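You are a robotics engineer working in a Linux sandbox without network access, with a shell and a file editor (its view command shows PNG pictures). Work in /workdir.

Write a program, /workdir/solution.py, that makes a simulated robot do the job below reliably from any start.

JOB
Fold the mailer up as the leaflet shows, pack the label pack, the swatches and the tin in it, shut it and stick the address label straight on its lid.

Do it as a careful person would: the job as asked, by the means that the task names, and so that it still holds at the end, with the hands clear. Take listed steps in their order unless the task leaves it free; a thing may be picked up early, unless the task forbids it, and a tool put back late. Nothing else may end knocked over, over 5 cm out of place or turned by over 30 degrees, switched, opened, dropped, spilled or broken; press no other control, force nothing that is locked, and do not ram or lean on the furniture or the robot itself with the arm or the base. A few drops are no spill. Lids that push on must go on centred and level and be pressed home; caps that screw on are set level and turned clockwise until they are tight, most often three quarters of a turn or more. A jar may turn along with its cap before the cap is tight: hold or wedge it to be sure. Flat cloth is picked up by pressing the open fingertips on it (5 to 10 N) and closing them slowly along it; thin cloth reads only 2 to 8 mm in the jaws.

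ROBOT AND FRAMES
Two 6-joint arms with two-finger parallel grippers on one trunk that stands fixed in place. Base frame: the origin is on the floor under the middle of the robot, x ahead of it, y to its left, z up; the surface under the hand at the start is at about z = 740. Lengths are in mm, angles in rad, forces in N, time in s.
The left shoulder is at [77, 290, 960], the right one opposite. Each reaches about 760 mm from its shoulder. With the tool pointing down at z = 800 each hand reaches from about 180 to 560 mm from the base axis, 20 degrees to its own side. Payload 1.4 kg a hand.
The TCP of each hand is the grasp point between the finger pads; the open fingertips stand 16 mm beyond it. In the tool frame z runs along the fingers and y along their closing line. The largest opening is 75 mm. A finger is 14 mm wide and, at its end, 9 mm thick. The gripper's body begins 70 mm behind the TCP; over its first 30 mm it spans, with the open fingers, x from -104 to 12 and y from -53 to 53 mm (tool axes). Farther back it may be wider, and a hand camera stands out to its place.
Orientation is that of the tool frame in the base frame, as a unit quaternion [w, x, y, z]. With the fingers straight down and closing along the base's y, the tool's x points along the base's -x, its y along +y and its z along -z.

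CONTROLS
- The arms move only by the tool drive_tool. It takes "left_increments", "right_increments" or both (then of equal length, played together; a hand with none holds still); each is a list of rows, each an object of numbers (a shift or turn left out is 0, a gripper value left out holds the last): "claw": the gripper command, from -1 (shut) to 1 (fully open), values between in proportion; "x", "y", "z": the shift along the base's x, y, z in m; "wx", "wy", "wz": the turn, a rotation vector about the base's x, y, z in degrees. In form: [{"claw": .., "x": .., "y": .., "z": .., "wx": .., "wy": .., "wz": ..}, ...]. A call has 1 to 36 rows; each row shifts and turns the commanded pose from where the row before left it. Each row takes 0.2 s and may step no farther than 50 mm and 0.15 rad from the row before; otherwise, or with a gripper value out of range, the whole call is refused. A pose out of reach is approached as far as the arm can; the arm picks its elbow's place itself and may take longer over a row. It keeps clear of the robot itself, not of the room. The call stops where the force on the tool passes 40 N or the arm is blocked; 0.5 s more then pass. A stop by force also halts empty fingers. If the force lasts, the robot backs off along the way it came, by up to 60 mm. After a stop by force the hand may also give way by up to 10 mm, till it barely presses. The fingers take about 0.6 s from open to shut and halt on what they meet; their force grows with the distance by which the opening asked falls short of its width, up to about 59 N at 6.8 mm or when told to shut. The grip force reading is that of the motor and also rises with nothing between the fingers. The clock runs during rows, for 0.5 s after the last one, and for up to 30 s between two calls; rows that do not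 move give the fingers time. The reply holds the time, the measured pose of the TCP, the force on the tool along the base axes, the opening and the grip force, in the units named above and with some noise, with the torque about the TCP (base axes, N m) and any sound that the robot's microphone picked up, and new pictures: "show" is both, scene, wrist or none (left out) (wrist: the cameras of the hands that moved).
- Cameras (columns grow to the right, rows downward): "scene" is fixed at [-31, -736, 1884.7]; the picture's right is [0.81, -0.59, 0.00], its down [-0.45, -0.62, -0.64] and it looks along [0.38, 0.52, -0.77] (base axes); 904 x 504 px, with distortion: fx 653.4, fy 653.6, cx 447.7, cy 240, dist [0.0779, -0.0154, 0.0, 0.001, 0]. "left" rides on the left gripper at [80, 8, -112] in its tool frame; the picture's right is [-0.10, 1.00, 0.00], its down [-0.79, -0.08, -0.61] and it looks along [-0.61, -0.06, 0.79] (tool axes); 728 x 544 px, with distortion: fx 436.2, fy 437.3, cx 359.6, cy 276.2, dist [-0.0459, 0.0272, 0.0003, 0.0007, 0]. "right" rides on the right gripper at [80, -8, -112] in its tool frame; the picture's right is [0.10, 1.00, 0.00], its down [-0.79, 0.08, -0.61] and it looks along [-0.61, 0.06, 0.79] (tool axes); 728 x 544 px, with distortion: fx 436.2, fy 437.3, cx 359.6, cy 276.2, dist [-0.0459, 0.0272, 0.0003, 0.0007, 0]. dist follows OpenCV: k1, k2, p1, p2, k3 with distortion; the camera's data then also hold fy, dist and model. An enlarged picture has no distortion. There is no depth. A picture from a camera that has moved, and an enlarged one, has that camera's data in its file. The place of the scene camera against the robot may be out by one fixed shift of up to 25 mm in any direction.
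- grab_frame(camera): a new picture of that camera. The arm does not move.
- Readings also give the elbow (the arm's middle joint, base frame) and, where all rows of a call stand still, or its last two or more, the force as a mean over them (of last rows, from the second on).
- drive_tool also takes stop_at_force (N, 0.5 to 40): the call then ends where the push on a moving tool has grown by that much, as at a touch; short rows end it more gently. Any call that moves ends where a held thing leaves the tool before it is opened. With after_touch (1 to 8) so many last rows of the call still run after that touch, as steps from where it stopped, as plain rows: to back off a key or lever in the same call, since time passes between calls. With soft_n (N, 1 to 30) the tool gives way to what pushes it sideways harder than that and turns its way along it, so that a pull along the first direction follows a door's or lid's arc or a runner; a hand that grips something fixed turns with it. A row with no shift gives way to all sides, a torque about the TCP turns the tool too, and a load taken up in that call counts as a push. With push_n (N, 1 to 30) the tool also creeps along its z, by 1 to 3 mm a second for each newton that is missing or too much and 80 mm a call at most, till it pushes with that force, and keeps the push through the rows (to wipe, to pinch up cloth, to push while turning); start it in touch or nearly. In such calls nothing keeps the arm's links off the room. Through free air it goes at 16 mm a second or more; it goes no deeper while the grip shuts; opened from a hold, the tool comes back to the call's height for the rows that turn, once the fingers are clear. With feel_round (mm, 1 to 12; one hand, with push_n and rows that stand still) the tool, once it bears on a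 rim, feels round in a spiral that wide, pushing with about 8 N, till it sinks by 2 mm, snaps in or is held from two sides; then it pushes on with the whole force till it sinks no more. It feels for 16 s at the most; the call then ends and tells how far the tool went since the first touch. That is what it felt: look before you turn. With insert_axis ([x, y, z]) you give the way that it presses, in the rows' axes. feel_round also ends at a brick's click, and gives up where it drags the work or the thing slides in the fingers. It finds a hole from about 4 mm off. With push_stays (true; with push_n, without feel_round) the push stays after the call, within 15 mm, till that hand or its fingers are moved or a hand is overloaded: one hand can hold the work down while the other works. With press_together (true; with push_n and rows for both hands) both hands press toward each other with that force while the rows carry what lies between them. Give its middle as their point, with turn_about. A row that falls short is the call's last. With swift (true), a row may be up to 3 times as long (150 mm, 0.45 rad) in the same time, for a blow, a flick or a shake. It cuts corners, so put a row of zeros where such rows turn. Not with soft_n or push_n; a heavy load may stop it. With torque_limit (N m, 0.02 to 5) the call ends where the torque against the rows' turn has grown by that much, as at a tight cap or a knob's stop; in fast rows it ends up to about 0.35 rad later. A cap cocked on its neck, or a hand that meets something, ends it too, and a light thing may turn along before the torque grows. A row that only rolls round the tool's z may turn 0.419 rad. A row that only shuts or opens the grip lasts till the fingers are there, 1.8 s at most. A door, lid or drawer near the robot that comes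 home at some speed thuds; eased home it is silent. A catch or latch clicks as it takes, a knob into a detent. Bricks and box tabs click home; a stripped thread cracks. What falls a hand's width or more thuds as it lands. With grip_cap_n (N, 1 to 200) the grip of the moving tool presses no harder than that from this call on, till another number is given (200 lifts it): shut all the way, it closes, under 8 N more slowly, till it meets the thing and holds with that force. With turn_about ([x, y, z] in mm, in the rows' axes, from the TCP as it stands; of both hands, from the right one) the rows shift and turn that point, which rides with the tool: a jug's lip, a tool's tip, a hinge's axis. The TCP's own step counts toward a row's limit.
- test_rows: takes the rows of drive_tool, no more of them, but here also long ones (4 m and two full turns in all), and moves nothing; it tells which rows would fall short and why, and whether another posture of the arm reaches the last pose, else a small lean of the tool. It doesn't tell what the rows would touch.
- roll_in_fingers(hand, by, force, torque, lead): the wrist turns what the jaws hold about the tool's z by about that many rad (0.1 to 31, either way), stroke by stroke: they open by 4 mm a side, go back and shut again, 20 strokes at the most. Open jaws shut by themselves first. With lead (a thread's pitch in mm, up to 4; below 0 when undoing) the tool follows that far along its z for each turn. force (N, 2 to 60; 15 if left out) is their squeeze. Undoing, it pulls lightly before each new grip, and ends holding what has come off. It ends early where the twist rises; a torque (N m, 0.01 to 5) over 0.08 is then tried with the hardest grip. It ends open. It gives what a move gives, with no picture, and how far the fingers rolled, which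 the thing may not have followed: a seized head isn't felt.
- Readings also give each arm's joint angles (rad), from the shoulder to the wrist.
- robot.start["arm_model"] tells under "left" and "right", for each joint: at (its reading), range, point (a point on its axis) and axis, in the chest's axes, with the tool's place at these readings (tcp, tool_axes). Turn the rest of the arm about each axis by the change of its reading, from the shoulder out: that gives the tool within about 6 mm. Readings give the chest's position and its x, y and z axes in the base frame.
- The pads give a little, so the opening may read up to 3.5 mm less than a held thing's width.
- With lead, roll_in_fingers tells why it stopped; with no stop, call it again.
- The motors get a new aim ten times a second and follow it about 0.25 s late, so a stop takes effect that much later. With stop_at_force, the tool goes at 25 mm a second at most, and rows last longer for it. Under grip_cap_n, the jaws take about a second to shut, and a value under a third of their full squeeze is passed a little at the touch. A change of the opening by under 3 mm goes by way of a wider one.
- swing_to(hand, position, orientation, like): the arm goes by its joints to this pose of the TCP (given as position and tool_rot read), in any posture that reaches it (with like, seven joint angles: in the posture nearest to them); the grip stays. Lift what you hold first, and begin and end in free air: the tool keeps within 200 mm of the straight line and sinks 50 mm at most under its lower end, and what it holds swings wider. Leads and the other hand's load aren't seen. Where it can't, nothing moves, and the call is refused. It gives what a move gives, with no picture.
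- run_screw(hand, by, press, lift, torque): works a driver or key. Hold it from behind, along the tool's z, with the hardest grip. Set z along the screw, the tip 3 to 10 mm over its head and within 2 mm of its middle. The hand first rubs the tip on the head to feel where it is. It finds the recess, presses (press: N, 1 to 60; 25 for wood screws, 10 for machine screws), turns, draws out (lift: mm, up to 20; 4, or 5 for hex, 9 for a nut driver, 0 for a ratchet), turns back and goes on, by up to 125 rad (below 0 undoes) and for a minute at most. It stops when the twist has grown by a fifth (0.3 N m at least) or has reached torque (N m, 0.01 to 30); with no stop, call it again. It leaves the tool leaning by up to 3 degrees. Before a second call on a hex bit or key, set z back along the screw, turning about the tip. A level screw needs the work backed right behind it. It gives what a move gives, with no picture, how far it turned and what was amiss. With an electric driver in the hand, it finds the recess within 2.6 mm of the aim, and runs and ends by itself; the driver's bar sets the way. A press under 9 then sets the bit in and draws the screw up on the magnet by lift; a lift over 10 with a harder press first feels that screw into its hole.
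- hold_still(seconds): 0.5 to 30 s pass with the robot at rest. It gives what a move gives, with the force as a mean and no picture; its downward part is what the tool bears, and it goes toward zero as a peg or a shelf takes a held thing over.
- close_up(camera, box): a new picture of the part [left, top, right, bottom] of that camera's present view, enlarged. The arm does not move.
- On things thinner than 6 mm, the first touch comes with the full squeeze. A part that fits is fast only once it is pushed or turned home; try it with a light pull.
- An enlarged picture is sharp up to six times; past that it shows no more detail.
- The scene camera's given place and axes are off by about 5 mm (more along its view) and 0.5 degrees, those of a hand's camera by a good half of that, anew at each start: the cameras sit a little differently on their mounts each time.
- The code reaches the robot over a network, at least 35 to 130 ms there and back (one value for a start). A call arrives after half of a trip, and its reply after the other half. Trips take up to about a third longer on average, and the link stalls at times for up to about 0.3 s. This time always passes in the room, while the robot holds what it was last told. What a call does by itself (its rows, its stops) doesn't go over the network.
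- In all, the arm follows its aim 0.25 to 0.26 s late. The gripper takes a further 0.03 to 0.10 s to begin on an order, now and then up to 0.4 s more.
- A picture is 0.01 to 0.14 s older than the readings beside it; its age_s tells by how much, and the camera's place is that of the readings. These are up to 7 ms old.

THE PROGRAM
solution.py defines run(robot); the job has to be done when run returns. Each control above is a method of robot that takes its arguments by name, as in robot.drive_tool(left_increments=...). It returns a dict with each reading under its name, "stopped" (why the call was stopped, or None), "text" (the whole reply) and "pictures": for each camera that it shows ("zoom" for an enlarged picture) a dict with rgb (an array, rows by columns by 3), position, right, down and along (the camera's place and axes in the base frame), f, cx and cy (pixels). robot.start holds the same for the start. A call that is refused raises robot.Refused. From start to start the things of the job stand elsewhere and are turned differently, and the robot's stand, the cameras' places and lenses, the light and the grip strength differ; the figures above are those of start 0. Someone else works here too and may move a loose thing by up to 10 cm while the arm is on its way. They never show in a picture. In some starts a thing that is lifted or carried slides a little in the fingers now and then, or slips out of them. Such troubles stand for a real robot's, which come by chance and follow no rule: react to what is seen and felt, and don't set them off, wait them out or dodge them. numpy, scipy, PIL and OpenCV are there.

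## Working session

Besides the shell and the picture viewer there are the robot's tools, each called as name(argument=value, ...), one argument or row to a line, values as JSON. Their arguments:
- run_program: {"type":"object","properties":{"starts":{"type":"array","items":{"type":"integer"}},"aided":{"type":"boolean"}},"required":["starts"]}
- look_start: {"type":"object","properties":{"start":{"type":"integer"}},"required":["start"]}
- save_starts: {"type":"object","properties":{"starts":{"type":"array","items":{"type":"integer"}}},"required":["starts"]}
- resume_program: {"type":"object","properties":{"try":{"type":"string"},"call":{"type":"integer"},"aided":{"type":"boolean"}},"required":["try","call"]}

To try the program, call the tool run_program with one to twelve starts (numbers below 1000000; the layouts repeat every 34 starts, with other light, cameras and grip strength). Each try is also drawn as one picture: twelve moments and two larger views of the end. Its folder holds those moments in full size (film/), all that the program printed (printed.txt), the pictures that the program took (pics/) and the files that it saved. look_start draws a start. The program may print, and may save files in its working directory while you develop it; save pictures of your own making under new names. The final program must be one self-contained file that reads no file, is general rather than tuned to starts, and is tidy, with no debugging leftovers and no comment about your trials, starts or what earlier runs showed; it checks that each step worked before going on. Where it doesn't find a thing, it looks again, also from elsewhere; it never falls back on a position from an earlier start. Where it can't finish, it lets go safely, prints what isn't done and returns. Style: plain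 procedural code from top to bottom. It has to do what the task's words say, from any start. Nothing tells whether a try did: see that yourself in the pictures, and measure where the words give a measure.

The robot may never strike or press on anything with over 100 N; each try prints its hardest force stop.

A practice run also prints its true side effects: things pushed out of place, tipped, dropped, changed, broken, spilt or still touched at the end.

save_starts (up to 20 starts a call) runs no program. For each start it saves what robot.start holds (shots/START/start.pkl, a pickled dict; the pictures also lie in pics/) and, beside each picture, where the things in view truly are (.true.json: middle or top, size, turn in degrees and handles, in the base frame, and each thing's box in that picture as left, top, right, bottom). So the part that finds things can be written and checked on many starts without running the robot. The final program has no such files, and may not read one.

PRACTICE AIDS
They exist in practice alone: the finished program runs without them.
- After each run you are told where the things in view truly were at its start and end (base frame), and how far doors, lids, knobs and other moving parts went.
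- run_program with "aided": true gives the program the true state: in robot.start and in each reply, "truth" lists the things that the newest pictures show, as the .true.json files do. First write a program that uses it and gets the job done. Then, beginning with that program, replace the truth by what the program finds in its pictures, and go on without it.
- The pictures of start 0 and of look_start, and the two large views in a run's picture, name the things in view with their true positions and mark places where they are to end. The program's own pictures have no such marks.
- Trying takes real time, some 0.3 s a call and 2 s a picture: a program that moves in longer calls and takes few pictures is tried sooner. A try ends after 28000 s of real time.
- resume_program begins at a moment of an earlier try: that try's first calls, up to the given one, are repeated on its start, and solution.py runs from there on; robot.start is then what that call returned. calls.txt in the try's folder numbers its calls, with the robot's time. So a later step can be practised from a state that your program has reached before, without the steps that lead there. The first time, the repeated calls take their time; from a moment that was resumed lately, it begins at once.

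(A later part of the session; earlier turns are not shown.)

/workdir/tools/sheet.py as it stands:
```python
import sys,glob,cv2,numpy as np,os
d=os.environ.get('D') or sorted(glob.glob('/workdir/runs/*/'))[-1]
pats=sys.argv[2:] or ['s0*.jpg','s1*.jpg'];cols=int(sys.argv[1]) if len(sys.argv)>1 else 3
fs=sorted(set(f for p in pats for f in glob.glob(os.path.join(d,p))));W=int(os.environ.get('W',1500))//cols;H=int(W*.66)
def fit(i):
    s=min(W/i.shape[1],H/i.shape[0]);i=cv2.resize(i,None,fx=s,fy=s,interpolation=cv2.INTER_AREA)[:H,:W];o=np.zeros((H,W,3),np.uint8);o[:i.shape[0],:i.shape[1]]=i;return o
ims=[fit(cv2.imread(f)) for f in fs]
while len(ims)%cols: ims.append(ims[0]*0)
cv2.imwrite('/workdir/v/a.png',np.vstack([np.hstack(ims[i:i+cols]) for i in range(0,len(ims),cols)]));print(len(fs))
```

resume_program(
  try="runs/010_start7",
  call=29,
  aided=true,
)

```text
start 7: the program ran to its end; ended at 82 s after 21 calls; force stops 0; side effects: sample box is still touched; picture: runs/014_start7/film.png
truly, at the start (base frame, mm): mailer middle [362.0, -96.0, 741.0], turned -94.0 degrees; label pack middle [389.0, 230.0, 748.0], turned -74.0 degrees; mailer inside top [366.0, -96.0, 743.0], turned -94.0 degrees; address label middle [540.0, -438.0, 815.0], turned -63.0 degrees; mailer left front ear middle [282.0, 31.0, 741.0], turned to -0.0 degrees (shut 90.0, open 0.0); mailer right outer wall middle [353.0, -226.0, 741.0], turned to -0.0 degrees (shut 90.0, open 0.0); mailer right wall top middle [351.0, -260.0, 741.0], turned to 0.0 degrees (shut 90.0, open 0.0); mailer right front ear middle [265.0, -210.0, 741.0], turned to -0.0 degrees (shut 90.0, open 0.0); mailer left outer wall middle [372.0, 34.0, 741.0], turned to -0.0 degrees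 (shut 90.0, open 0.0); mailer right back ear middle [443.0, -223.0, 741.0], turned to 0.0 degrees (shut 90.0, open 0.0); mailer left wall top middle [374.0, 69.0, 741.0], turned to 0.0 degrees (shut 90.0, open 0.0); mailer right inner wall middle [348.0, -295.0, 741.0], turned to 0.0 degrees (shut 90.0, open 0.0); mailer left inner wall middle [377.0, 103.0, 741.0], turned to 0.0 degrees (shut 90.0, open 0.0); mailer front wall middle [272.0, -89.0, 741.0], turned to 0.0 degrees (shut 90.0, open 0.0); mailer back wall middle [453.0, -102.0, 741.0], turned to -0.0 degrees (shut 90.0, open 0.0); mailer left back ear middle [460.0, 19.0, 741.0], turned to 0.0 degrees (shut 90.0, open 0.0)
truly, at the end (base frame, mm): mailer middle [363.0, -96.0, 741.0], turned -94.0 degrees; label pack middle [389.0, 230.0, 748.0], turned -74.0 degrees; mailer inside top [367.0, -96.0, 743.0], turned -94.0 degrees; swatches middle [363.0, 394.0, 748.0], turned -22.0 degrees; tin middle [265.0, -374.0, 748.0], turned 79.0 degrees; address label middle [540.0, -438.0, 815.0], turned -63.0 degrees; mailer front wall middle [273.0, -89.0, 742.0], turned to 0.0 degrees (shut 90.0, open 0.0); mailer right outer wall middle [353.0, -225.0, 741.0], turned to 0.0 degrees (shut 90.0, open 0.0); mailer left front ear middle [282.0, 32.0, 742.0], turned to -0.0 degrees (shut 90.0, open 0.0); mailer right back ear middle [443.0, -223.0, 741.0], turned to 0.0 degrees (shut 90.0, open 0.0); mailer right wall top middle [351.0, -260.0, 742.0], turned to -0.0 degrees (shut 90.0, open 0.0); mailer back wall middle [453.0, -102.0, 741.0], turned to 0.0 degrees (shut 90.0, open 0.0); mailer right front ear middle [265.0, -210.0, 742.0], turned to 0.0 degrees (shut 90.0, open 0.0); mailer left outer wall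 middle [372.0, 34.0, 741.0], turned to -0.0 degrees (shut 90.0, open 0.0); mailer right inner wall middle [348.0, -294.0, 742.0], turned to -0.0 degrees (shut 90.0, open 0.0); mailer left wall top middle [375.0, 69.0, 742.0], turned to -0.0 degrees (shut 90.0, open 0.0)
truly, parts that move: mailer left front ear turns from 90 (shut) to 0 (open) degrees: -0 at the start, -0 to -0 on the way, -0 at the end; mailer right outer wall turns from 90 (shut) to 0 (open) degrees: -0 at the start, -0 to -0 on the way, 0 at the end; mailer right wall top turns from 90 (shut) to 0 (open) degrees: 0 at the start, 0 to 0 on the way, -0 at the end; mailer right front ear turns from 90 (shut) to 0 (open) degrees: -0 at the start, -0 to -0 on the way, 0 at the end; mailer left outer wall turns from 90 (shut) to 0 (open) degrees: -0 at the start, -0 to -0 on the way, -0 at the end; mailer right back ear turns from 90 (shut) to 0 (open) degrees: 0 at the start, 0 to 0 on the way, 0 at the end; mailer left wall top turns from 90 (shut) to 0 (open) degrees: 0 at the start, 0 to 0 on the way, -0 at the end; mailer right inner wall turns from 90 (shut) to 0 (open) degrees: 0 at the start, 0 to 0 on the way, -0 at the end
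```

```bash
cd /workdir; cat $(./last)log.txt | cut -c1-190; W=1350 python3 tools/sheet.py 3
```

```text
[31 61s] hold  r:tip[59.9 14.1  6.7] err[-0.1 -5.9  0.7] F[ 1.1 -0.3 11.5] w0 l:tip[ -49.1 -112.1   11.9] err[ 0.9  1.  -0.2] F[0.5 0.1 0.5] w30  box=[362, -96, 741],-94,t0
[32 62s] down  l:tip[ -50.7 -113.1    4.1] err[-0.7  0.1  3. ] F[-0.5 -0.8  6.4] w30  box=[362, -96, 741],-94,t0
[33 64s]    ~ left hand out of reach, approached as far as the arm can: row 4 (row 4: the arm would meet the other arm; short by 3.0 mm and 0.0 rad)
[33 64s] pre  l:tip[ -53.5 -105.1    3.5] err[-3.5 -8.   1.4] F[-2.4 -2.3  1. ] w30  box=[363, -96, 741],-94,t0
[35 65s]    ~ left hand out of reach, approached as far as the arm can: row 1 (row 1: the arm would meet the other arm; short by 20.0 mm and 0.035 rad)
[35 65s] 3  l:tip[ -54.3 -105.5    2.1] err[-4.3 -8.4 -4.8] F[-2.1 -3.   1. ] w30  box=[363, -96, 741],-94,t0
[36 66s] 8  l:tip[ -54.4 -105.5    2.2] err[-4.4 -8.9 -9.3] F[-2.2 -3.   0.7] w30  box=[363, -96, 741],-94,t0
[37 67s] 15  l:tip[ -54.7 -105.4    2.3] err[ -4.7 -10.  -15.5] F[-3.1 -2.7  0.6] w30  box=[363, -96, 741],-94,t0
[39 69s] 25  l:tip[ -54.9 -105.1    2.4] err[ -4.9 -12.9 -24.1] F[-3.  -2.1 -0.2] w30  box=[363, -96, 741],-94,t0
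[40 70s] 35  l:tip[ -55.1 -104.9    2.4] err[ -5.1 -17.3 -32. ] F[-2.9 -2.9  1.5] w30  box=[363, -96, 741],-94,t0
[41 72s] 45  l:tip[ -55.3 -104.3    2.5] err[ -5.3 -22.7 -39. ] F[-3.  -1.9  0.7] w30  box=[363, -96, 741],-94,t0
[42 72s] CHECKPOINT up call 42
[43 73s] -85  l:tip[ -55.  -103.8    2.2] err[ -5.  -33.6 -37.8] F[-1.9 -4.5 10.6] w30  box=[363, -96, 741],-94,t0
[44 74s]    ~ left hand out of reach, approached as far as the arm can: row 2 (row 2: the arm would meet the other arm; short by 3.0 mm and 0.0 rad)
[44 74s] -75  l:tip[ -55.  -103.6    2.1] err[ -5.  -43.5 -38. ] F[-1.8 -4.8 10.1] w30  box=[363, -96, 741],-94,t0
[45 75s]    ~ left hand out of reach, approached as far as the arm can: row 1 (row 1: the arm would meet the other arm; short by 4.0 mm and 0.0 rad)
[45 75s] -62  l:tip[ -54.9 -103.7    2.1] err[ -4.9 -56.5 -38. ] F[-2.  -5.5  9.9] w30  box=[363, -96, 741],-94,t0
[48 77s]    ~ left hand out of reach, approached as far as the arm can: row 4 (row 4: the arm would meet the robot's body; short by 3.0 mm and 0.0 rad)
[48 77s] rel  l:tip[ -54.8 -107.3    3.9] err[ -4.8   7.8 -36.2] F[2.  1.8 8.4] w30  box=[363, -96, 741],-94,t0
[49 82s] rel5  l:tip[ -54.8 -107.3    3.9] err[ -4.8   7.8 -36.2] F[2.  1.8 8.4] w30  box=[363, -96, 741],-94,t0
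6
```

View /workdir/v/a.png

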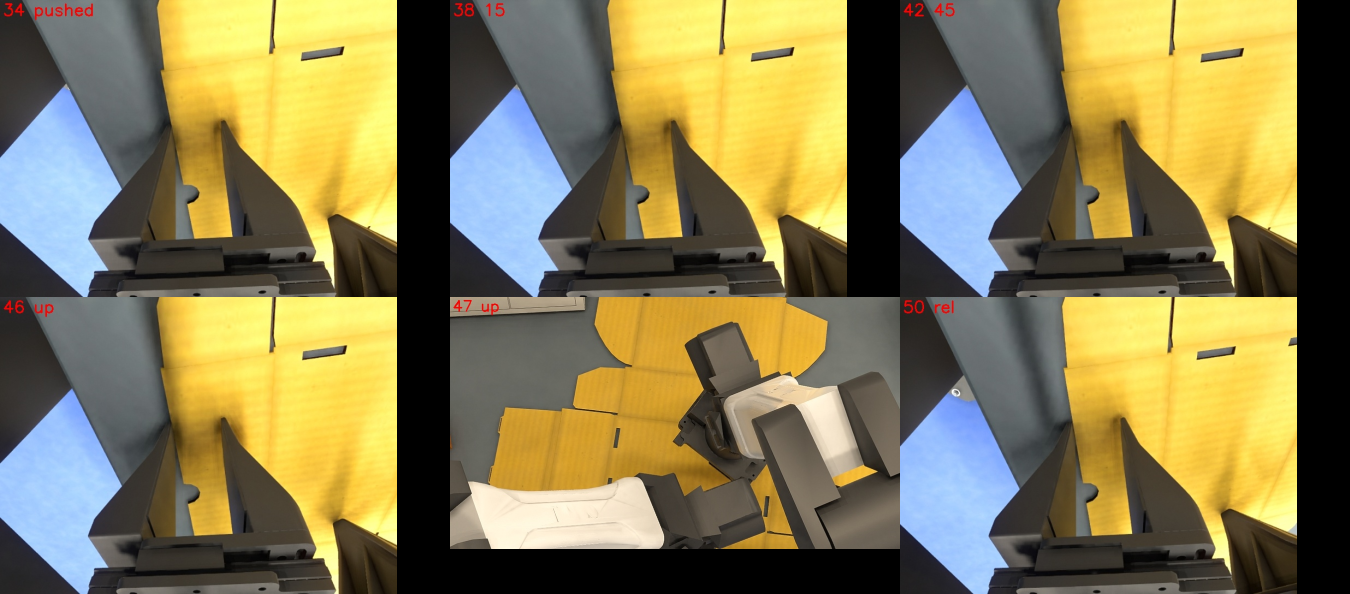

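```bash
cd /workdir; ls; ls src tools runs; wc -l src/*.py
```

```text
__pycache__
last
mk
pics
runs
shots
solution.py
src
start0
tools
v
runs:
003_start3
004_start7
005_start10
006_start27
007_start14
008_start12
009_start7
010_start7
011_start7
012_start7
013_start7
014_start7

src:
a_core.py
b_vis.py
dev.py
e1.py
e2.py
kin0.py
vis0.py
x1.py
x2.py
x3.py
x4.py

tools:
a1.py
a2.py
a3.py
a4.py
a5.py
dry.py
geo.py
outline.py
overview.py
reach.py
sheet.py
  310 src/a_core.py
  179 src/b_vis.py
   63 src/dev.py
   30 src/e1.py
   16 src/e2.py
   41 src/kin0.py
   48 src/vis0.py
   22 src/x1.py
   16 src/x2.py
   12 src/x3.py
   20 src/x4.py
  757 total
```

```bash
cd /workdir; cat src/a_core.py
```

```text
from types import SimpleNamespace

import cv2
import numpy as np
from scipy.optimize import least_squares
from scipy.spatial.transform import Rotation

# Lengths are in mm and forces in N. Angles given by hand are in degrees.
TABLE = 740.0
CARD = 3.0
HANDS = ("left", "right")
X, Y, Z = np.eye(3)


class Trouble(Exception):
    """A step that cannot be finished."""


# ---------------------------------------------------------------- geometry

def rotation(vector):
    return cv2.Rodrigues(np.asarray(vector, float))[0]


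def rotation_vector(matrix):
    return Rotation.from_matrix(matrix).as_rotvec()


def frame(matrix=np.eye(3), point=(0, 0, 0)):
    result = np.eye(4)
    result[:3, :3] = matrix
    result[:3, 3] = point
    return result


def shift(x=0.0, y=0.0, z=0.0):
    return frame(point=(x, y, z))


def turn(axis, degrees, point=(0, 0, 0)):
    matrix = rotation(unit(axis) * np.radians(degrees))
    return frame(matrix, np.asarray(point, float) - matrix @ point)


def flat(x, y, yaw, z=TABLE):
    return shift(x, y, z) @ turn(Z, yaw)


def yaw_of(pose):
    return np.degrees(np.arctan2(pose[1, 0], pose[0, 0]))


def wrap(degrees):
    return (degrees + 180) % 360 - 180


def unit(vector):
    return np.asarray(vector, float) / np.linalg.norm(vector)


def inverse(pose):
    return frame(pose[:3, :3].T, -pose[:3, :3].T @ pose[:3, 3])


def carry(pose, points):
    return np.asarray(points, float) @ pose[:3, :3].T + pose[:3, 3]


def difference(goal, pose):
    return np.r_[goal[:3, 3] - pose[:3, 3], rotation_vector(goal[:3, :3] @ pose[:3, :3].T)]


def between(first, second, part):
    step = difference(second, first) * part
    return frame(rotation(step[3:]) @ first[:3, :3], first[:3, 3] + step[:3])


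# ---------------------------------------------------------------- arms

JOINTS = [0, 1, 3, 4, 5, 6]
TIP = 16.0
STIFFNESS = np.array([80, 80, 80, 10, 10, 10.0])
PLAY = np.array([3.5, 2.0, 1.3, 3.0, 4.2, 4.0]) / 1000
FRICTION = np.array([[6, 25, 18, 20, 22, 26], [6, 20, 19, 19, 22, 26]]) / 1000
SAG = np.array([0, 0.6, 4.0, 4.5, 6.0, 0]) / 1000
ERROR_SPREAD = np.array([0.02, 0.02, 0.025, 0.035, 0.035, 0.06] + [0.008] * 3 + [4.0] * 3
                        + [0.005] * 3 + [3.0] * 3)


def make_arm(start, name):
    model = start["arm_model"][name]
    chest = np.array([0, 0, round(start["chest position"][2])])
    axes = np.array(model["axis"])[JOINTS]
    arm = SimpleNamespace(
        name=name, side=1 if name == "left" else -1,
        zero=np.array(model["at"])[JOINTS], limits=np.array(model["range"])[JOINTS],
        points=np.array(model["point"])[JOINTS] + chest,
        axes=axes / np.linalg.norm(axes, axis=1)[:, None],
        tool=frame(Rotation.from_matrix(np.array(model["tool_axes"]).T).as_matrix(),
                   np.array(model["tcp"]) + chest),
        error=np.zeros(18), lag=np.zeros(6), friction=FRICTION.copy(), opening=75.0,
        push=np.zeros(3))
    arm.joints = arm.zero.copy()
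    arm.lens = inverse(read_pose(start, name)) @ camera_pose(start["pictures"][name])
    return arm


def read_pose(reply, name):
    w, x, y, z = reply[name + "_tool_rot"]
    return frame(Rotation.from_quat([x, y, z, w]).as_matrix(), reply[name + "_position"])


def chain(arm, joints):
    """The tool's pose by the robot's own model, with each joint's axis and a point on it."""
    matrix, offset = np.eye(3), np.zeros(3)
    axes, points = np.empty((6, 3)), np.empty((6, 3))
    for i in range(6):
        axes[i], points[i] = matrix @ arm.axes[i], matrix @ arm.points[i] + offset
        matrix = matrix @ rotation(arm.axes[i] * (joints[i] - arm.zero[i]))
        offset = points[i] - matrix @ arm.points[i]
    return frame(matrix, offset) @ arm.tool, axes, points


def jacobian(pose, axes, points):
    return np.vstack([np.cross(axes, pose[:3, 3] - points).T, axes.T])


def weight_torques(pose, axes, points):
    middles = np.array([points[0], (points[1] + points[2]) / 2, (points[2] + points[3]) / 2,
                        points[4], points[4], (2 * points[5] + pose[:3, 3]) / 3])
    weights = np.array([0, 1.3, 1.0, 0.8, 0, 0.8]) * 9.8e-3
    levers = (np.cumsum((middles * weights[:, None])[::-1], 0)[::-1]
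              - points * np.cumsum(weights[::-1])[::-1, None])
    return axes[:, 1] * levers[:, 0] - axes[:, 0] * levers[:, 1]


def true_pose(arm, joints, lag, error=None):
    """Where the tool really is: the motors' angles with offsets, play and sag, on a leaning base."""
    error = arm.error if error is None else error
    bent = joints + error[:6] - PLAY * lag + SAG * weight_torques(*chain(arm, joints))
    lean = rotation(error[6:9])
    return frame(lean, arm.points[0] - lean @ arm.points[0] + error[9:12]) @ chain(arm, bent)[0]


def solve(arm, goal, seed, lag=None):
    """Joint angles for a pose (by the true model if lag is given) and how far they fall short."""
    scale = np.array([1, 1, 1, 200, 200, 200.0])
    joints = np.array(seed, float)
    for _ in range(40):
        links = chain(arm, joints)
        miss = difference(goal, links[0] if lag is None else true_pose(arm, joints, lag)) * scale
        if np.abs(miss).max() < 0.05:
            break
        slope = jacobian(*links) * scale[:, None]
        step = np.linalg.solve(slope.T @ slope + 9 * np.eye(6), slope.T @ miss)
        joints = np.clip(joints + step * min(1, 0.4 / (np.abs(step).max() + 1e-9)), *arm.limits.T)
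    return joints, np.linalg.norm(miss)


def take_readings(job, reply):
    job.reply = reply
    for arm in job.arms:
        if arm.name + "_position" in reply:
            before = arm.joints
            arm.joints = solve(arm, read_pose(reply, arm.name),
                               np.array(reply[arm.name + "_joint angles"])[JOINTS])[0]
            arm.moved = arm.joints - before
            arm.width = reply[arm.name + "_width"]
            arm.force = np.array(reply[arm.name + "_wrist_force"])
            arm.pose = true_pose(arm, arm.joints, arm.lag)


def take_over(job, arm):
    """Set the arm's commanded pose to where it stands, so that the command is known."""
    pose = chain(arm, arm.joints)[0]
    x, y, z, w = Rotation.from_matrix(pose[:3, :3]).as_quat()
    arm.command, arm.aim, arm.lead = arm.joints.copy(), arm.joints.copy(), np.zeros(6)
    take_readings(job, job.robot.swing_to(hand=arm.name, position=pose[:3, 3].tolist(),
                                          orientation=[float(w), float(x), float(y), float(z)]))
    arm.goal = arm.pose


def point(pose, opening=None, push=None, speed=None):
    """A waypoint: the tool's pose, the opening, the force to press with and the speed to it."""
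    return SimpleNamespace(pose=pose, opening=opening, push=push, speed=speed)


def plan_steps(arms, paths, speed):
    """Cut the arms' paths into rows of equal number: (pose, opening, push) for each."""
    states = [(arm.goal, arm.opening, arm.push) for arm in arms]
    steps = [[] for _ in arms]
    for stage in range(max(len(path) for path in paths)):
        goals, count = [], 1
        for (pose, opening, push), path in zip(states, paths):
            way = path[stage] if stage < len(path) else point(pose, push=push)
            way = way if isinstance(way, SimpleNamespace) else point(way)
            goal = (way.pose, opening if way.opening is None else way.opening,
                    np.zeros(3) if way.push is None else np.asarray(way.push, float))
            gap = difference(goal[0], pose)
            length = max(np.linalg.norm(gap[:3]), 260 * np.linalg.norm(gap[3:]),
                         abs(goal[1] - opening) * 0.7)
            count = max(count, int(np.ceil(length / (0.2 * (way.speed or speed)) - 0.05)))
            goals.append(goal)
        for rows, state, goal in zip(steps, states, goals):
            for part in np.arange(1, count + 1) / count:
                rows.append((between(state[0], goal[0], part), state[1] + (goal[1] - state[1]) * part,
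                             state[2] + (goal[2] - state[2]) * part))
        states = goals
    return steps


def joint_commands(arm, steps):
    """Commands that lead each joint by its friction, and by the torque for the wanted push."""
    commands = []
    for pose, opening, push in steps:
        joints, short = solve(arm, pose, arm.aim, arm.lag)
        if short > 6:
            raise Trouble(f"the {arm.name} hand cannot reach {np.round(pose[:3, 3])}")
        arm.lag = np.clip(arm.lag + (joints - arm.aim) / 0.003, -1, 1)
        arm.aim = solve(arm, pose, joints, arm.lag)[0]
        arm.goal, arm.opening, arm.push = pose, opening, push
        commands.append((arm.aim + lead_of(arm), opening))
    return commands


def lead_of(arm):
    torque = jacobian(*chain(arm, arm.aim))[:3].T @ arm.push / 1000
    return arm.lag * np.where(arm.lag > 0, arm.friction[1], arm.friction[0]) + torque / STIFFNESS


def send(job, arms, commands, **options):
    """Play joint commands as rows of drive_tool."""
    rows = [[] for _ in arms]
    for stage in zip(*commands):
        ends = [chain(arm, np.clip(joints, *arm.limits.T))[0] for arm, (joints, _) in zip(arms, stage)]
        starts = [chain(arm, arm.command)[0] for arm in arms]
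        gaps = [difference(end, start) for end, start in zip(ends, starts)]
        count = int(np.ceil(max(1e-3, *(max(np.linalg.norm(g[:3]) / 49, np.linalg.norm(g[3:]) / 0.148)
                                        for g in gaps))))
        for arm, own, gap, (joints, opening) in zip(arms, rows, gaps, stage):
            values = np.r_[gap[:3] / 1000, np.degrees(gap[3:])] / count
            row = dict(zip(("x", "y", "z", "wx", "wy", "wz"), values.tolist()))
            own += [dict(row, claw=float(np.clip(opening / 37.5 - 1, -1, 1)))] * count
            arm.command = np.clip(joints, *arm.limits.T)
    calls = int(np.ceil(len(rows[0]) / 36))
    size = int(np.ceil(len(rows[0]) / calls))
    for first in range(0, len(rows[0]), size):
        reply = job.robot.drive_tool(**{arm.name + "_increments": own[first:first + size]
                                        for arm, own in zip(arms, rows)}, **options)
        take_readings(job, reply)
        job.sounds += reply["text"].count("click")
        if reply["stopped"]:
            for arm in arms:
                take_over(job, arm)
            raise Trouble("the arm was stopped: " + reply["stopped"])


def move(job, *pairs, speed=120, within=None, **options):
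    """Move arms along their paths together: move(job, arm, path, other arm, its path)."""
    arms = pairs[0::2]
    paths = [path if isinstance(path, list) else [path] for path in pairs[1::2]]
    steps = plan_steps(arms, paths, speed)
    send(job, arms, [joint_commands(arm, own) for arm, own in zip(arms, steps)], **options)
    for _ in range(4 if within else 0):
        off = [arm for arm in arms if not arm.push.any()
               and np.linalg.norm(carry(arm.goal, TIP * Z) - carry(arm.pose, TIP * Z)) > within]
        if not off:
            break
        send(job, off, [[(trim(arm), arm.opening)] for arm in off])


def trim(arm):
    """A command that takes up what the joints still lack."""
    lack = arm.aim - arm.joints
    needed = np.abs(lack) > np.array([0.0012, 0.0012, 0.0015, 0.0025, 0.003, 0.006])
    onward = np.sign(lack) * arm.lag > 0.9
    band = np.where(lack > 0, arm.friction[1], arm.friction[0])
    command = np.where(onward, arm.command + lack, arm.aim + np.sign(lack) * band * 0.8)
    arm.lag = np.where(needed, np.sign(lack), arm.lag)
    arm.aim = solve(arm, arm.goal, arm.aim, arm.lag)[0]
    return np.where(needed, command, arm.command - 0.2 * (arm.command - arm.joints))


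def swing(job, *pairs, speed=0.55):
    """Move arms by their joints through free air: swing(job, arm, pose, other arm, its pose)."""
    arms, goals = pairs[0::2], pairs[1::2]
    ends = [solve(arm, goal, posture(arm, goal), arm.lag)[0] for arm, goal in zip(arms, goals)]
    count = max(int(np.abs(end - arm.aim).max() / (0.2 * speed)) + 1 for arm, end in zip(arms, ends))
    paths = [[true_pose(arm, arm.aim + (end - arm.aim) * k / count, arm.lag) for k in range(1, count)] + [goal]
             for arm, end, goal in zip(arms, ends, goals)]
    move(job, *(item for pair in zip(arms, paths) for item in pair), speed=400)


def posture(arm, goal):
    """A plain elbow-up posture to begin the search for a far pose from."""
    wrist = carry(goal, [-44, 0, -167]) - arm.points[0]
    heading = np.arctan2(wrist[1], wrist[0])
    roll = wrap(np.degrees(np.arctan2(-goal[0, 1], goal[1, 1]) - heading))
    return np.array([-arm.side * heading, 0.6, 1.5, 1.0, 1.57, np.radians(np.clip(roll, -110, 110)) * arm.side])


def hand(place, heading=0.0, lean=(0, 0, 0), grip=(0, 0, TIP)):
    """The tool's pose with its point `grip` at `place`. The fingers point down, the camera looks
    toward `heading`, and then the hand leans toward the direction of `lean` by its length in degrees."""
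    pose = turn(Z, heading) @ frame(np.diag([-1.0, 1, -1]))
    if np.any(lean):
        pose = turn(np.cross(Z, lean), np.linalg.norm(lean)) @ pose
    return shift(*place) @ pose @ shift(*-np.asarray(grip, float))
```

```bash
cd /workdir; cat src/b_vis.py; cat src/dev.py; cat src/x1.py; cat src/x4.py
```

```text
# ---------------------------------------------------------------- pictures

def camera_pose(picture):
    axes = np.array([picture["right"], picture["down"], picture["along"]]).T
    return frame(Rotation.from_matrix(axes).as_matrix(), picture["position"])


def project(picture, camera, points):
    local = (points - camera[:3, 3]) @ camera[:3, :3]
    depth = np.maximum(local[..., 2], 1e-3)
    x, y = np.clip(local[..., 0] / depth, -3, 3), np.clip(local[..., 1] / depth, -3, 3)
    if "dist" in picture:
        k1, k2, p1, p2, k3 = picture["dist"]
        r = np.minimum(x * x + y * y, 1.5)
        gain = 1 + k1 * r + k2 * r ** 2 + k3 * r ** 3
        x, y = (x * gain + 2 * p1 * x * y + p2 * (r + 2 * x * x),
                y * gain + p1 * (r + 2 * y * y) + 2 * p2 * x * y)
    return np.stack([picture["f"] * x + picture["cx"],
                     picture.get("fy", picture["f"]) * y + picture["cy"]], -1)


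def sample(image, pixels, outside=np.nan):
    pixels = pixels.astype(np.float32)
    return cv2.remap(image, pixels[..., 0], pixels[..., 1], cv2.INTER_LINEAR,
                     borderMode=cv2.BORDER_CONSTANT, borderValue=(outside,) * 3)


def yellowness(rgb):
    rgb = rgb.astype(np.float32)
    return np.minimum(rgb[..., 0], rgb[..., 1] * 1.15) - rgb[..., 2]


def gripper_blocks(opening):
    """Convex blocks that hold the fingers and the plate that carries them, in the tool's frame."""
    finger = [(7, 16, 3), (-7, 16, 3), (7, -12, 8.5), (-32, -12, 8.5), (7, -35, 15), (-52, -35, 15)]
    root = [(7, -35, 15), (-52, -35, 15), (7, -64, 23), (-104, -55, 23), (-104, -64, 23)]
    blocks = [np.array([(x, side * (opening / 2 + t), z) for x, z, thick in part for t in (0, thick)])
              for side in (-1, 1) for part in (finger, root)]
    half = max(47, opening / 2 + 23)
    return blocks + [np.array([(x, y, z) for x in (-104, 10) for y in (-half, half) for z in (-58, -90)])]


def own_fingers(picture, lens, opening, margin=7):
    mask = np.zeros(picture["rgb"].shape[:2], np.uint8)
    for block in gripper_blocks(opening):
        outline = cv2.convexHull(np.round(project(picture, lens, block)).astype(np.int32))
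        cv2.fillConvexPoly(mask, outline, 1)
    return cv2.dilate(mask, np.ones((2 * margin + 1,) * 2, np.uint8)) > 0


def lens_of(arm, error=None):
    error = arm.error if error is None else error
    return frame(rotation(error[12:15]), error[15:18]) @ arm.lens


def hand_view(job, arm):
    picture = job.robot.grab_frame(camera=arm.name)["pictures"][arm.name]
    lens = lens_of(arm)
    return SimpleNamespace(picture=picture, camera=arm.pose @ lens, arm=arm,
                           joints=arm.joints.copy(), lag=arm.lag.copy(),
                           hidden=own_fingers(picture, lens, arm.width))


# ---------------------------------------------------------------- the blank

# Half of the outline. The mailer's x runs along its long side, its y toward the lid.
HALF_OUTLINE = [
    (0, -110.8), (5, -112.2), (9, -116.2), (11, -121.6), (95, -121.6), (95, -119.8), (124.6, -117.5),
    (149.3, -103.7), (149.3, -66), (145.4, -62.2), (95.5, -62.2), (95.5, -59), (98.3, -59), (103, -60.2),
    (161.3, -60.2), (161.3, -56), (168, -55.8), (228.2, -53), (228.2, -42), (231, -40), (231, -22),
    (228.2, -20), (228.2, 20), (231, 22), (231, 40), (228.2, 42), (228.2, 53), (168, 55.8), (161.3, 56),
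    (161.3, 60.2), (103, 60.2), (98.3, 59), (95.5, 59), (95.5, 62.2), (145.4, 62.2), (149.3, 66),
    (149.3, 103.7), (124.6, 117.5), (95, 119.8), (95, 121.8), (87.3, 121.8), (87.3, 124.6), (95, 125.6),
    (104, 129.6), (114, 136.7), (122, 146.2), (132, 159.3), (140.4, 172.6), (140.4, 210.6), (87.3, 229.4),
    (87.3, 236.2), (82.2, 236.2), (82.2, 271.3), (80.5, 278.3), (75.5, 286.3), (68, 290.8), (60, 292.6)]
OUTLINE = np.array(HALF_OUTLINE + [(-x, y) for x, y in HALF_OUTLINE[:0:-1]], float)
SLOTS = [np.array([(x - 2.3, y - 12.3), (x - 2.3, y + 12.3), (x + 2.3, y + 12.3), (x + 2.3, y - 12.3)])
         for x in (-91.3, 91.3) for y in (-30.9, 30.9)]


def edge_points(polygons, height, step=4):
    points, directions = [], []
    for polygon in polygons:
        for a, b in zip(polygon, np.roll(polygon, -1, 0)):
            length = np.linalg.norm(b - a)
            if length > 7:
                for t in np.linspace(2.5 / length, 1 - 2.5 / length, max(1, int(length / step))):
                    points.append([*(a + (b - a) * t), height])
                    directions.append([*((b - a) / length), 0])
    return np.array(points), np.array(directions)


BLANK_EDGE = edge_points([OUTLINE] + SLOTS, CARD)


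def find_edges(view, score, camera, points, directions, reach, least=25):
    """For model points on an edge, the nearby place in the picture where the score drops across it."""
    pixels = project(view.picture, camera, points)
    along = project(view.picture, camera, points + directions * 0.5) - pixels
    along /= np.linalg.norm(along, axis=1)[:, None] + 1e-9
    normals = np.c_[-along[:, 1], along[:, 0]]
    offsets = np.arange(-reach - 1, reach + 1.01, 0.5)
    values = sample(score, pixels[:, None] + normals[:, None] * offsets[None, :, None])
    drops, offsets = np.nan_to_num(values[:, :-4] - values[:, 4:]), offsets[2:-2]
    best = np.argmax(np.minimum(drops, 1.8 * least) * (1 - 0.5 * np.abs(offsets) / reach) + drops * 0.05, 1)
    weights = (np.abs(offsets - offsets[best][:, None]) <= 2.1) * np.maximum(drops, 0) ** 2
    found = pixels + normals * ((weights * offsets).sum(1) / (weights.sum(1) + 1e-9))[:, None]
    visible = np.isfinite(values[:, values.shape[1] // 2])
    return found, normals, visible & (drops[np.arange(len(best)), best] > least), visible


def card_score(view):
    score = cv2.GaussianBlur(yellowness(view.picture["rgb"]), (0, 0), 0.7)
    score[view.hidden] = np.nan
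    return score


def see_blank(view, blank, reaches=(40, 30, 20, 12, 8, 5, 3, 3)):
    """Fit the flat blank's outline in one picture. Gives the camera's pose in the blank's frame,
    the weight of that fit, and the share of the outline in view that was found."""
    points, directions = BLANK_EDGE
    score, camera = card_score(view), inverse(blank) @ view.camera
    sizes = np.array([0.1] * 3 + [1e-4] * 3)

    def nudged(change):
        return camera @ frame(rotation(change[3:]), change[:3])

    for reach in reaches:
        found, normals, good, visible = find_edges(view, score, camera, points, directions, reach)
        if good.sum() < 40:
            return camera, np.zeros((6, 6)), 0.0
        for _ in range(3):
            pixels = project(view.picture, camera, points[good])
            miss = ((found[good] - pixels) * normals[good]).sum(1)
            slope = np.stack([((project(view.picture, nudged(change), points[good]) - pixels)
                               * normals[good]).sum(1) for change in np.diag(sizes)], 1) / sizes
            trust = 1 / (1 + (5 * miss / reach) ** 2)
            weight = slope.T @ (slope * trust[:, None])
            damping = np.diag([1e-2] * 3 + [1e3] * 3) * reach
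            camera = nudged(np.linalg.solve(weight + damping, slope.T @ (trust * miss)))
    return camera, weight, (np.abs(miss) < 1).sum() / visible.sum()


def note_blank(job, view):
    """Keep a hand's view of the blank for the calibration."""
    camera, weight, share = see_blank(view, job.box)
    if share < 0.5:
        return False
    spread = np.linalg.inv(weight + 1e-6 * np.eye(6)) + np.diag([0.5] * 3 + [0.002] * 3) ** 2
    job.sightings.append(SimpleNamespace(arm=view.arm, joints=view.joints, lag=view.lag, camera=camera,
                                         root=np.linalg.cholesky(np.linalg.inv(spread)).T,
                                         placing=len(job.placings) - 1))
    return True


def calibrate(job):
    """Fit both arms' errors and the blank's places to all sightings so far."""
    def misses(values):
        errors = dict(zip(HANDS, values[:36].reshape(2, 18) * ERROR_SPREAD))
        places = values[36:].reshape(-1, 3)
        result = [values[:36], (places - np.array(job.placings)).ravel() / 50]
        for seen in job.sightings:
            error = errors[seen.arm.name]
            model = true_pose(seen.arm, seen.joints, seen.lag, error) @ lens_of(seen.arm, error)
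            gap = inverse(flat(*places[seen.placing]) @ seen.camera) @ model
            result.append(seen.root @ np.r_[gap[:3, 3], rotation_vector(gap[:3, :3])])
        return np.concatenate(result)

    guess = np.r_[np.ravel([arm.error / ERROR_SPREAD for arm in job.arms]), np.ravel(job.placings)]
    fit = least_squares(misses, guess, max_nfev=5, x_scale=1.0)
    job.placings = list(fit.x[36:].reshape(-1, 3))
    job.box = flat(*job.placings[-1])
    for arm, error in zip(job.arms, fit.x[:36].reshape(2, 18)):
        arm.error = error * ERROR_SPREAD
        arm.pose = true_pose(arm, arm.joints, arm.lag)
        arm.goal = true_pose(arm, arm.aim, arm.lag)
    return np.sqrt(np.mean(fit.fun[36 + 3 * len(job.placings):] ** 2))


import pickle, time, glob, os
np.set_printoptions(suppress=True, linewidth=220, precision=1)
class Spy:
    def __init__(s, robot, n=0):
        s.r=robot; s.n=n; s.start=robot.start; s.Refused=robot.Refused; s.truth={}; s.last=None; s.t=0; s.pic=0
    def __getattr__(s, k):
        f=getattr(s.r,k)
        def g(**kw):
            s.n+=1; r=f(**kw); s.last=r; s.t=r.get('time',s.t); s.pic+=bool(r.get('pictures'))
            if 'truth' in r: s.truth={t['name'].replace('mailer ',''):t for t in r['truth']}
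            for l in r['text'].split('\n'):
                if any(w in l for w in('click','thud','sound','crack','heard','short')) and not l.startswith('truth'): LOG('   ~',l[:200])
            return r
        return g
SPY=None; DRY=False
def LOG(*a):
    with open('log.txt','a') as f: print(f'[{SPY.n} {SPY.t:.0f}s]',*a,file=f)
SHORT={'front wall':'F','back wall':'B','lid':'L','tuck flap':'T'}
for s_,c_ in(('left','l'),('right','r')):
    for n_,k_ in(('front ear','fe'),('back ear','be'),('outer wall','O'),('wall top','P'),('inner wall','I'),('lid wing','W')): SHORT[s_+' '+n_]=c_+k_
def ANG(job=None):
    t=SPY.truth; o=' '.join(f"{k}={t[n]['now']:.0f}" for n,k in SHORT.items() if n in t and abs(t[n]['now'])>0.6)
    if 'mailer' in t: o+=f" box={[int(x) for x in t['mailer']['centre']]},{t['mailer']['yaw']:.0f},t{t['mailer']['tilt']}"
    return o
def ST(job,tag,*arms):
    o=''
    for a in arms:
        I=inverse(job.box); p=carry(I@a.pose,TIP*Z); o+=f' {a.name[0]}:tip{p} err{p-carry(I@a.goal,TIP*Z)} F{I[:3,:3]@a.force} w{a.width:.0f}'
    LOG(tag,o,ANG())
def SNAP(job,tag,cams=('scene',),at=(0,40,30),size=260):
    for c in cams:
        if c=='scene':
            p=job.scene; C=camera_pose(p); P=carry(job.box,at); uv=project(p,C,P); w=size*p['f']/np.linalg.norm(P-C[:3,3])
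            b=[max(0,int(uv[0]-w)),max(0,int(uv[1]-w*.56)),min(903,int(uv[0]+w)),min(503,int(uv[1]+w*.56))]
            im=SPY.close_up(camera='scene',box=b)['pictures']['zoom']['rgb']
        else: im=SPY.grab_frame(camera=c)['pictures'][c]['rgb']
        im=im[:,:,::-1].copy(); cv2.putText(im,f'{SPY.n} {tag}',(5,28),0,1,(0,0,255),2); cv2.imwrite(f's{SPY.n:04d}_{tag}_{c}.jpg',im)
def SAVE(job,tag):
    r=job.robot; job.robot=None; rp=job.reply; job.reply=None
    pickle.dump((job,SPY.n),open(f'ck_{tag}.pkl','wb')); job.robot=r; job.reply=rp; LOG('CHECKPOINT',tag,'call',SPY.n)
def LOAD(robot,path):
    global SPY
    job,n=pickle.load(open(path,'rb')); SPY=job.robot=Spy(robot,n); return job
def NEW(robot):
    global SPY
    SPY=Spy(robot)
    job=SimpleNamespace(robot=SPY,arms=[make_arm(robot.start,n) for n in HANDS],sightings=[],placings=[],sounds=0,scene=robot.start['pictures']['scene'])
    take_readings(job,robot.start)
    return job
def TRUE(job):
    t=SPY.truth; m=t['mailer']; P=[];Q=[]
    loc={'front wall':(0,-59),'back wall':(0,59),'left outer wall':(-98.3,0),'right outer wall':(98.3,0)}
    return flat(*m['centre'][:2],m['yaw'])
def SEE(job,*arms):
    job.placings.append(np.array([*job.box[:2,3],yaw_of(job.box)]))
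    ok=[note_blank(job,hand_view(job,a)) for a in arms]
    if not DRY: LOG('see',ok,calibrate(job),job.placings[-1],ANG())
_tr=take_readings
def take_readings(job,reply):
    _tr(job,reply)
    with open('rec.pkl','ab') as f:
        for a in job.arms:
            if hasattr(a,'command') and a.name+'_moment' in reply: pickle.dump((SPY.n,a.name,a.command.copy(),a.aim.copy(),a.joints.copy(),a.lag.copy(),a.push.copy(),a.force.copy(),np.array(reply[a.name+'_moment']),a.pose.copy()),f)
def run(robot):
    job=NEW(robot); L,R=job.arms
    m=[t for t in robot.start['truth'] if t['name']=='mailer'][0]
    job.placings=[np.array([*m['centre'][:2],m['yaw']])]; job.box=flat(*job.placings[0])
    for a in job.arms: take_over(job,a)
    swing(job,R,hand((300,-420,930),0))
    for a in job.arms:
        s=a.side
        for p,hd,ln in [((330,130,860),-20,(0,0,0)),((400,130,800),-80,(0,25,0)),((330,10,810),10,(-25,0,0)),((430,60,830),-100,(-15,10,0)),((330,0,800),-40,(5,-10,0)),((300,200,840),30,(-15,20,0))]:
            swing(job,a,hand((p[0],s*p[1],p[2]),s*hd,(ln[0],s*ln[1],0)))
            ST(job,'pose',a); LOG(note_blank(job,hand_view(job,a)),(a.joints-a.aim)*1000)
        swing(job,a,hand((300,s*330,900),-s*20))
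    t=time.time();LOG('cal',calibrate(job),job.placings,time.time()-t)
    for a in job.arms: LOG(a.error/ERROR_SPREAD)
    SAVE(job,'cal')
    for a,u in((L,-60),(R,60)):
        H=lambda z:job.box@hand((u,0,z),90-a.side*45,(-a.side*10,-10,0))
        move(job,a,point(H(40),0),speed=200); ST(job,'',a)
        move(job,a,H(10),within=0.7); ST(job,'trim',a)
        for z in(6,4,2,0,-3,-6,-12,-20,-30):
            move(job,a,H(z)); ST(job,z,a); LOG('      ',(a.command-a.joints)*1000)
        move(job,a,[H(60),hand((300,a.side*330,900),-a.side*20)],speed=200)
def run(robot):
    job=LOAD(robot,'/workdir/runs/010_start7/ck_cal.pkl'); L,R=job.arms
    SPY.grab_frame(camera='scene')
    B=job.box
    g=hand((60,20,CARD+3),150,(12,-12,0))
    F=lambda v,z,a=8:B@hand((-50,v,z),0,(0,-a,0),(0,-15,TIP))
    move(job,R,[point(shift(z=30)@B@g,0),point(shift(z=3)@B@g,speed=60),point(B@g,push=(0,0,-6),speed=20)],L,[point(F(-128,40),30),point(F(-128,10),speed=40)]); ST(job,'hold',R,L)
    move(job,L,F(-128,-1),speed=15); ST(job,'down',L)
    move(job,L,F(-112,0),speed=20); ST(job,'pre',L); SNAP(job,'pushed',['left'])
    def arc(a,r): return (-59-r*np.cos(np.radians(a)),2+r*np.sin(np.radians(a)))
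    for a in(3,8,15,25,35,45):
        move(job,L,F(*arc(a,53)),speed=15); ST(job,a,L)
        if a in(15,45): SNAP(job,a,['left'])
    SAVE(job,'up')
    for v in(-85,-75,-62):
        move(job,L,F(v,38),speed=20); ST(job,v,L)
    SNAP(job,'up',['left','scene'])
    move(job,L,F(-130,38),speed=40); ST(job,'rel',L)
    SPY.hold_still(seconds=5); ST(job,'rel5',L)
    SNAP(job,'rel',['left'])
```

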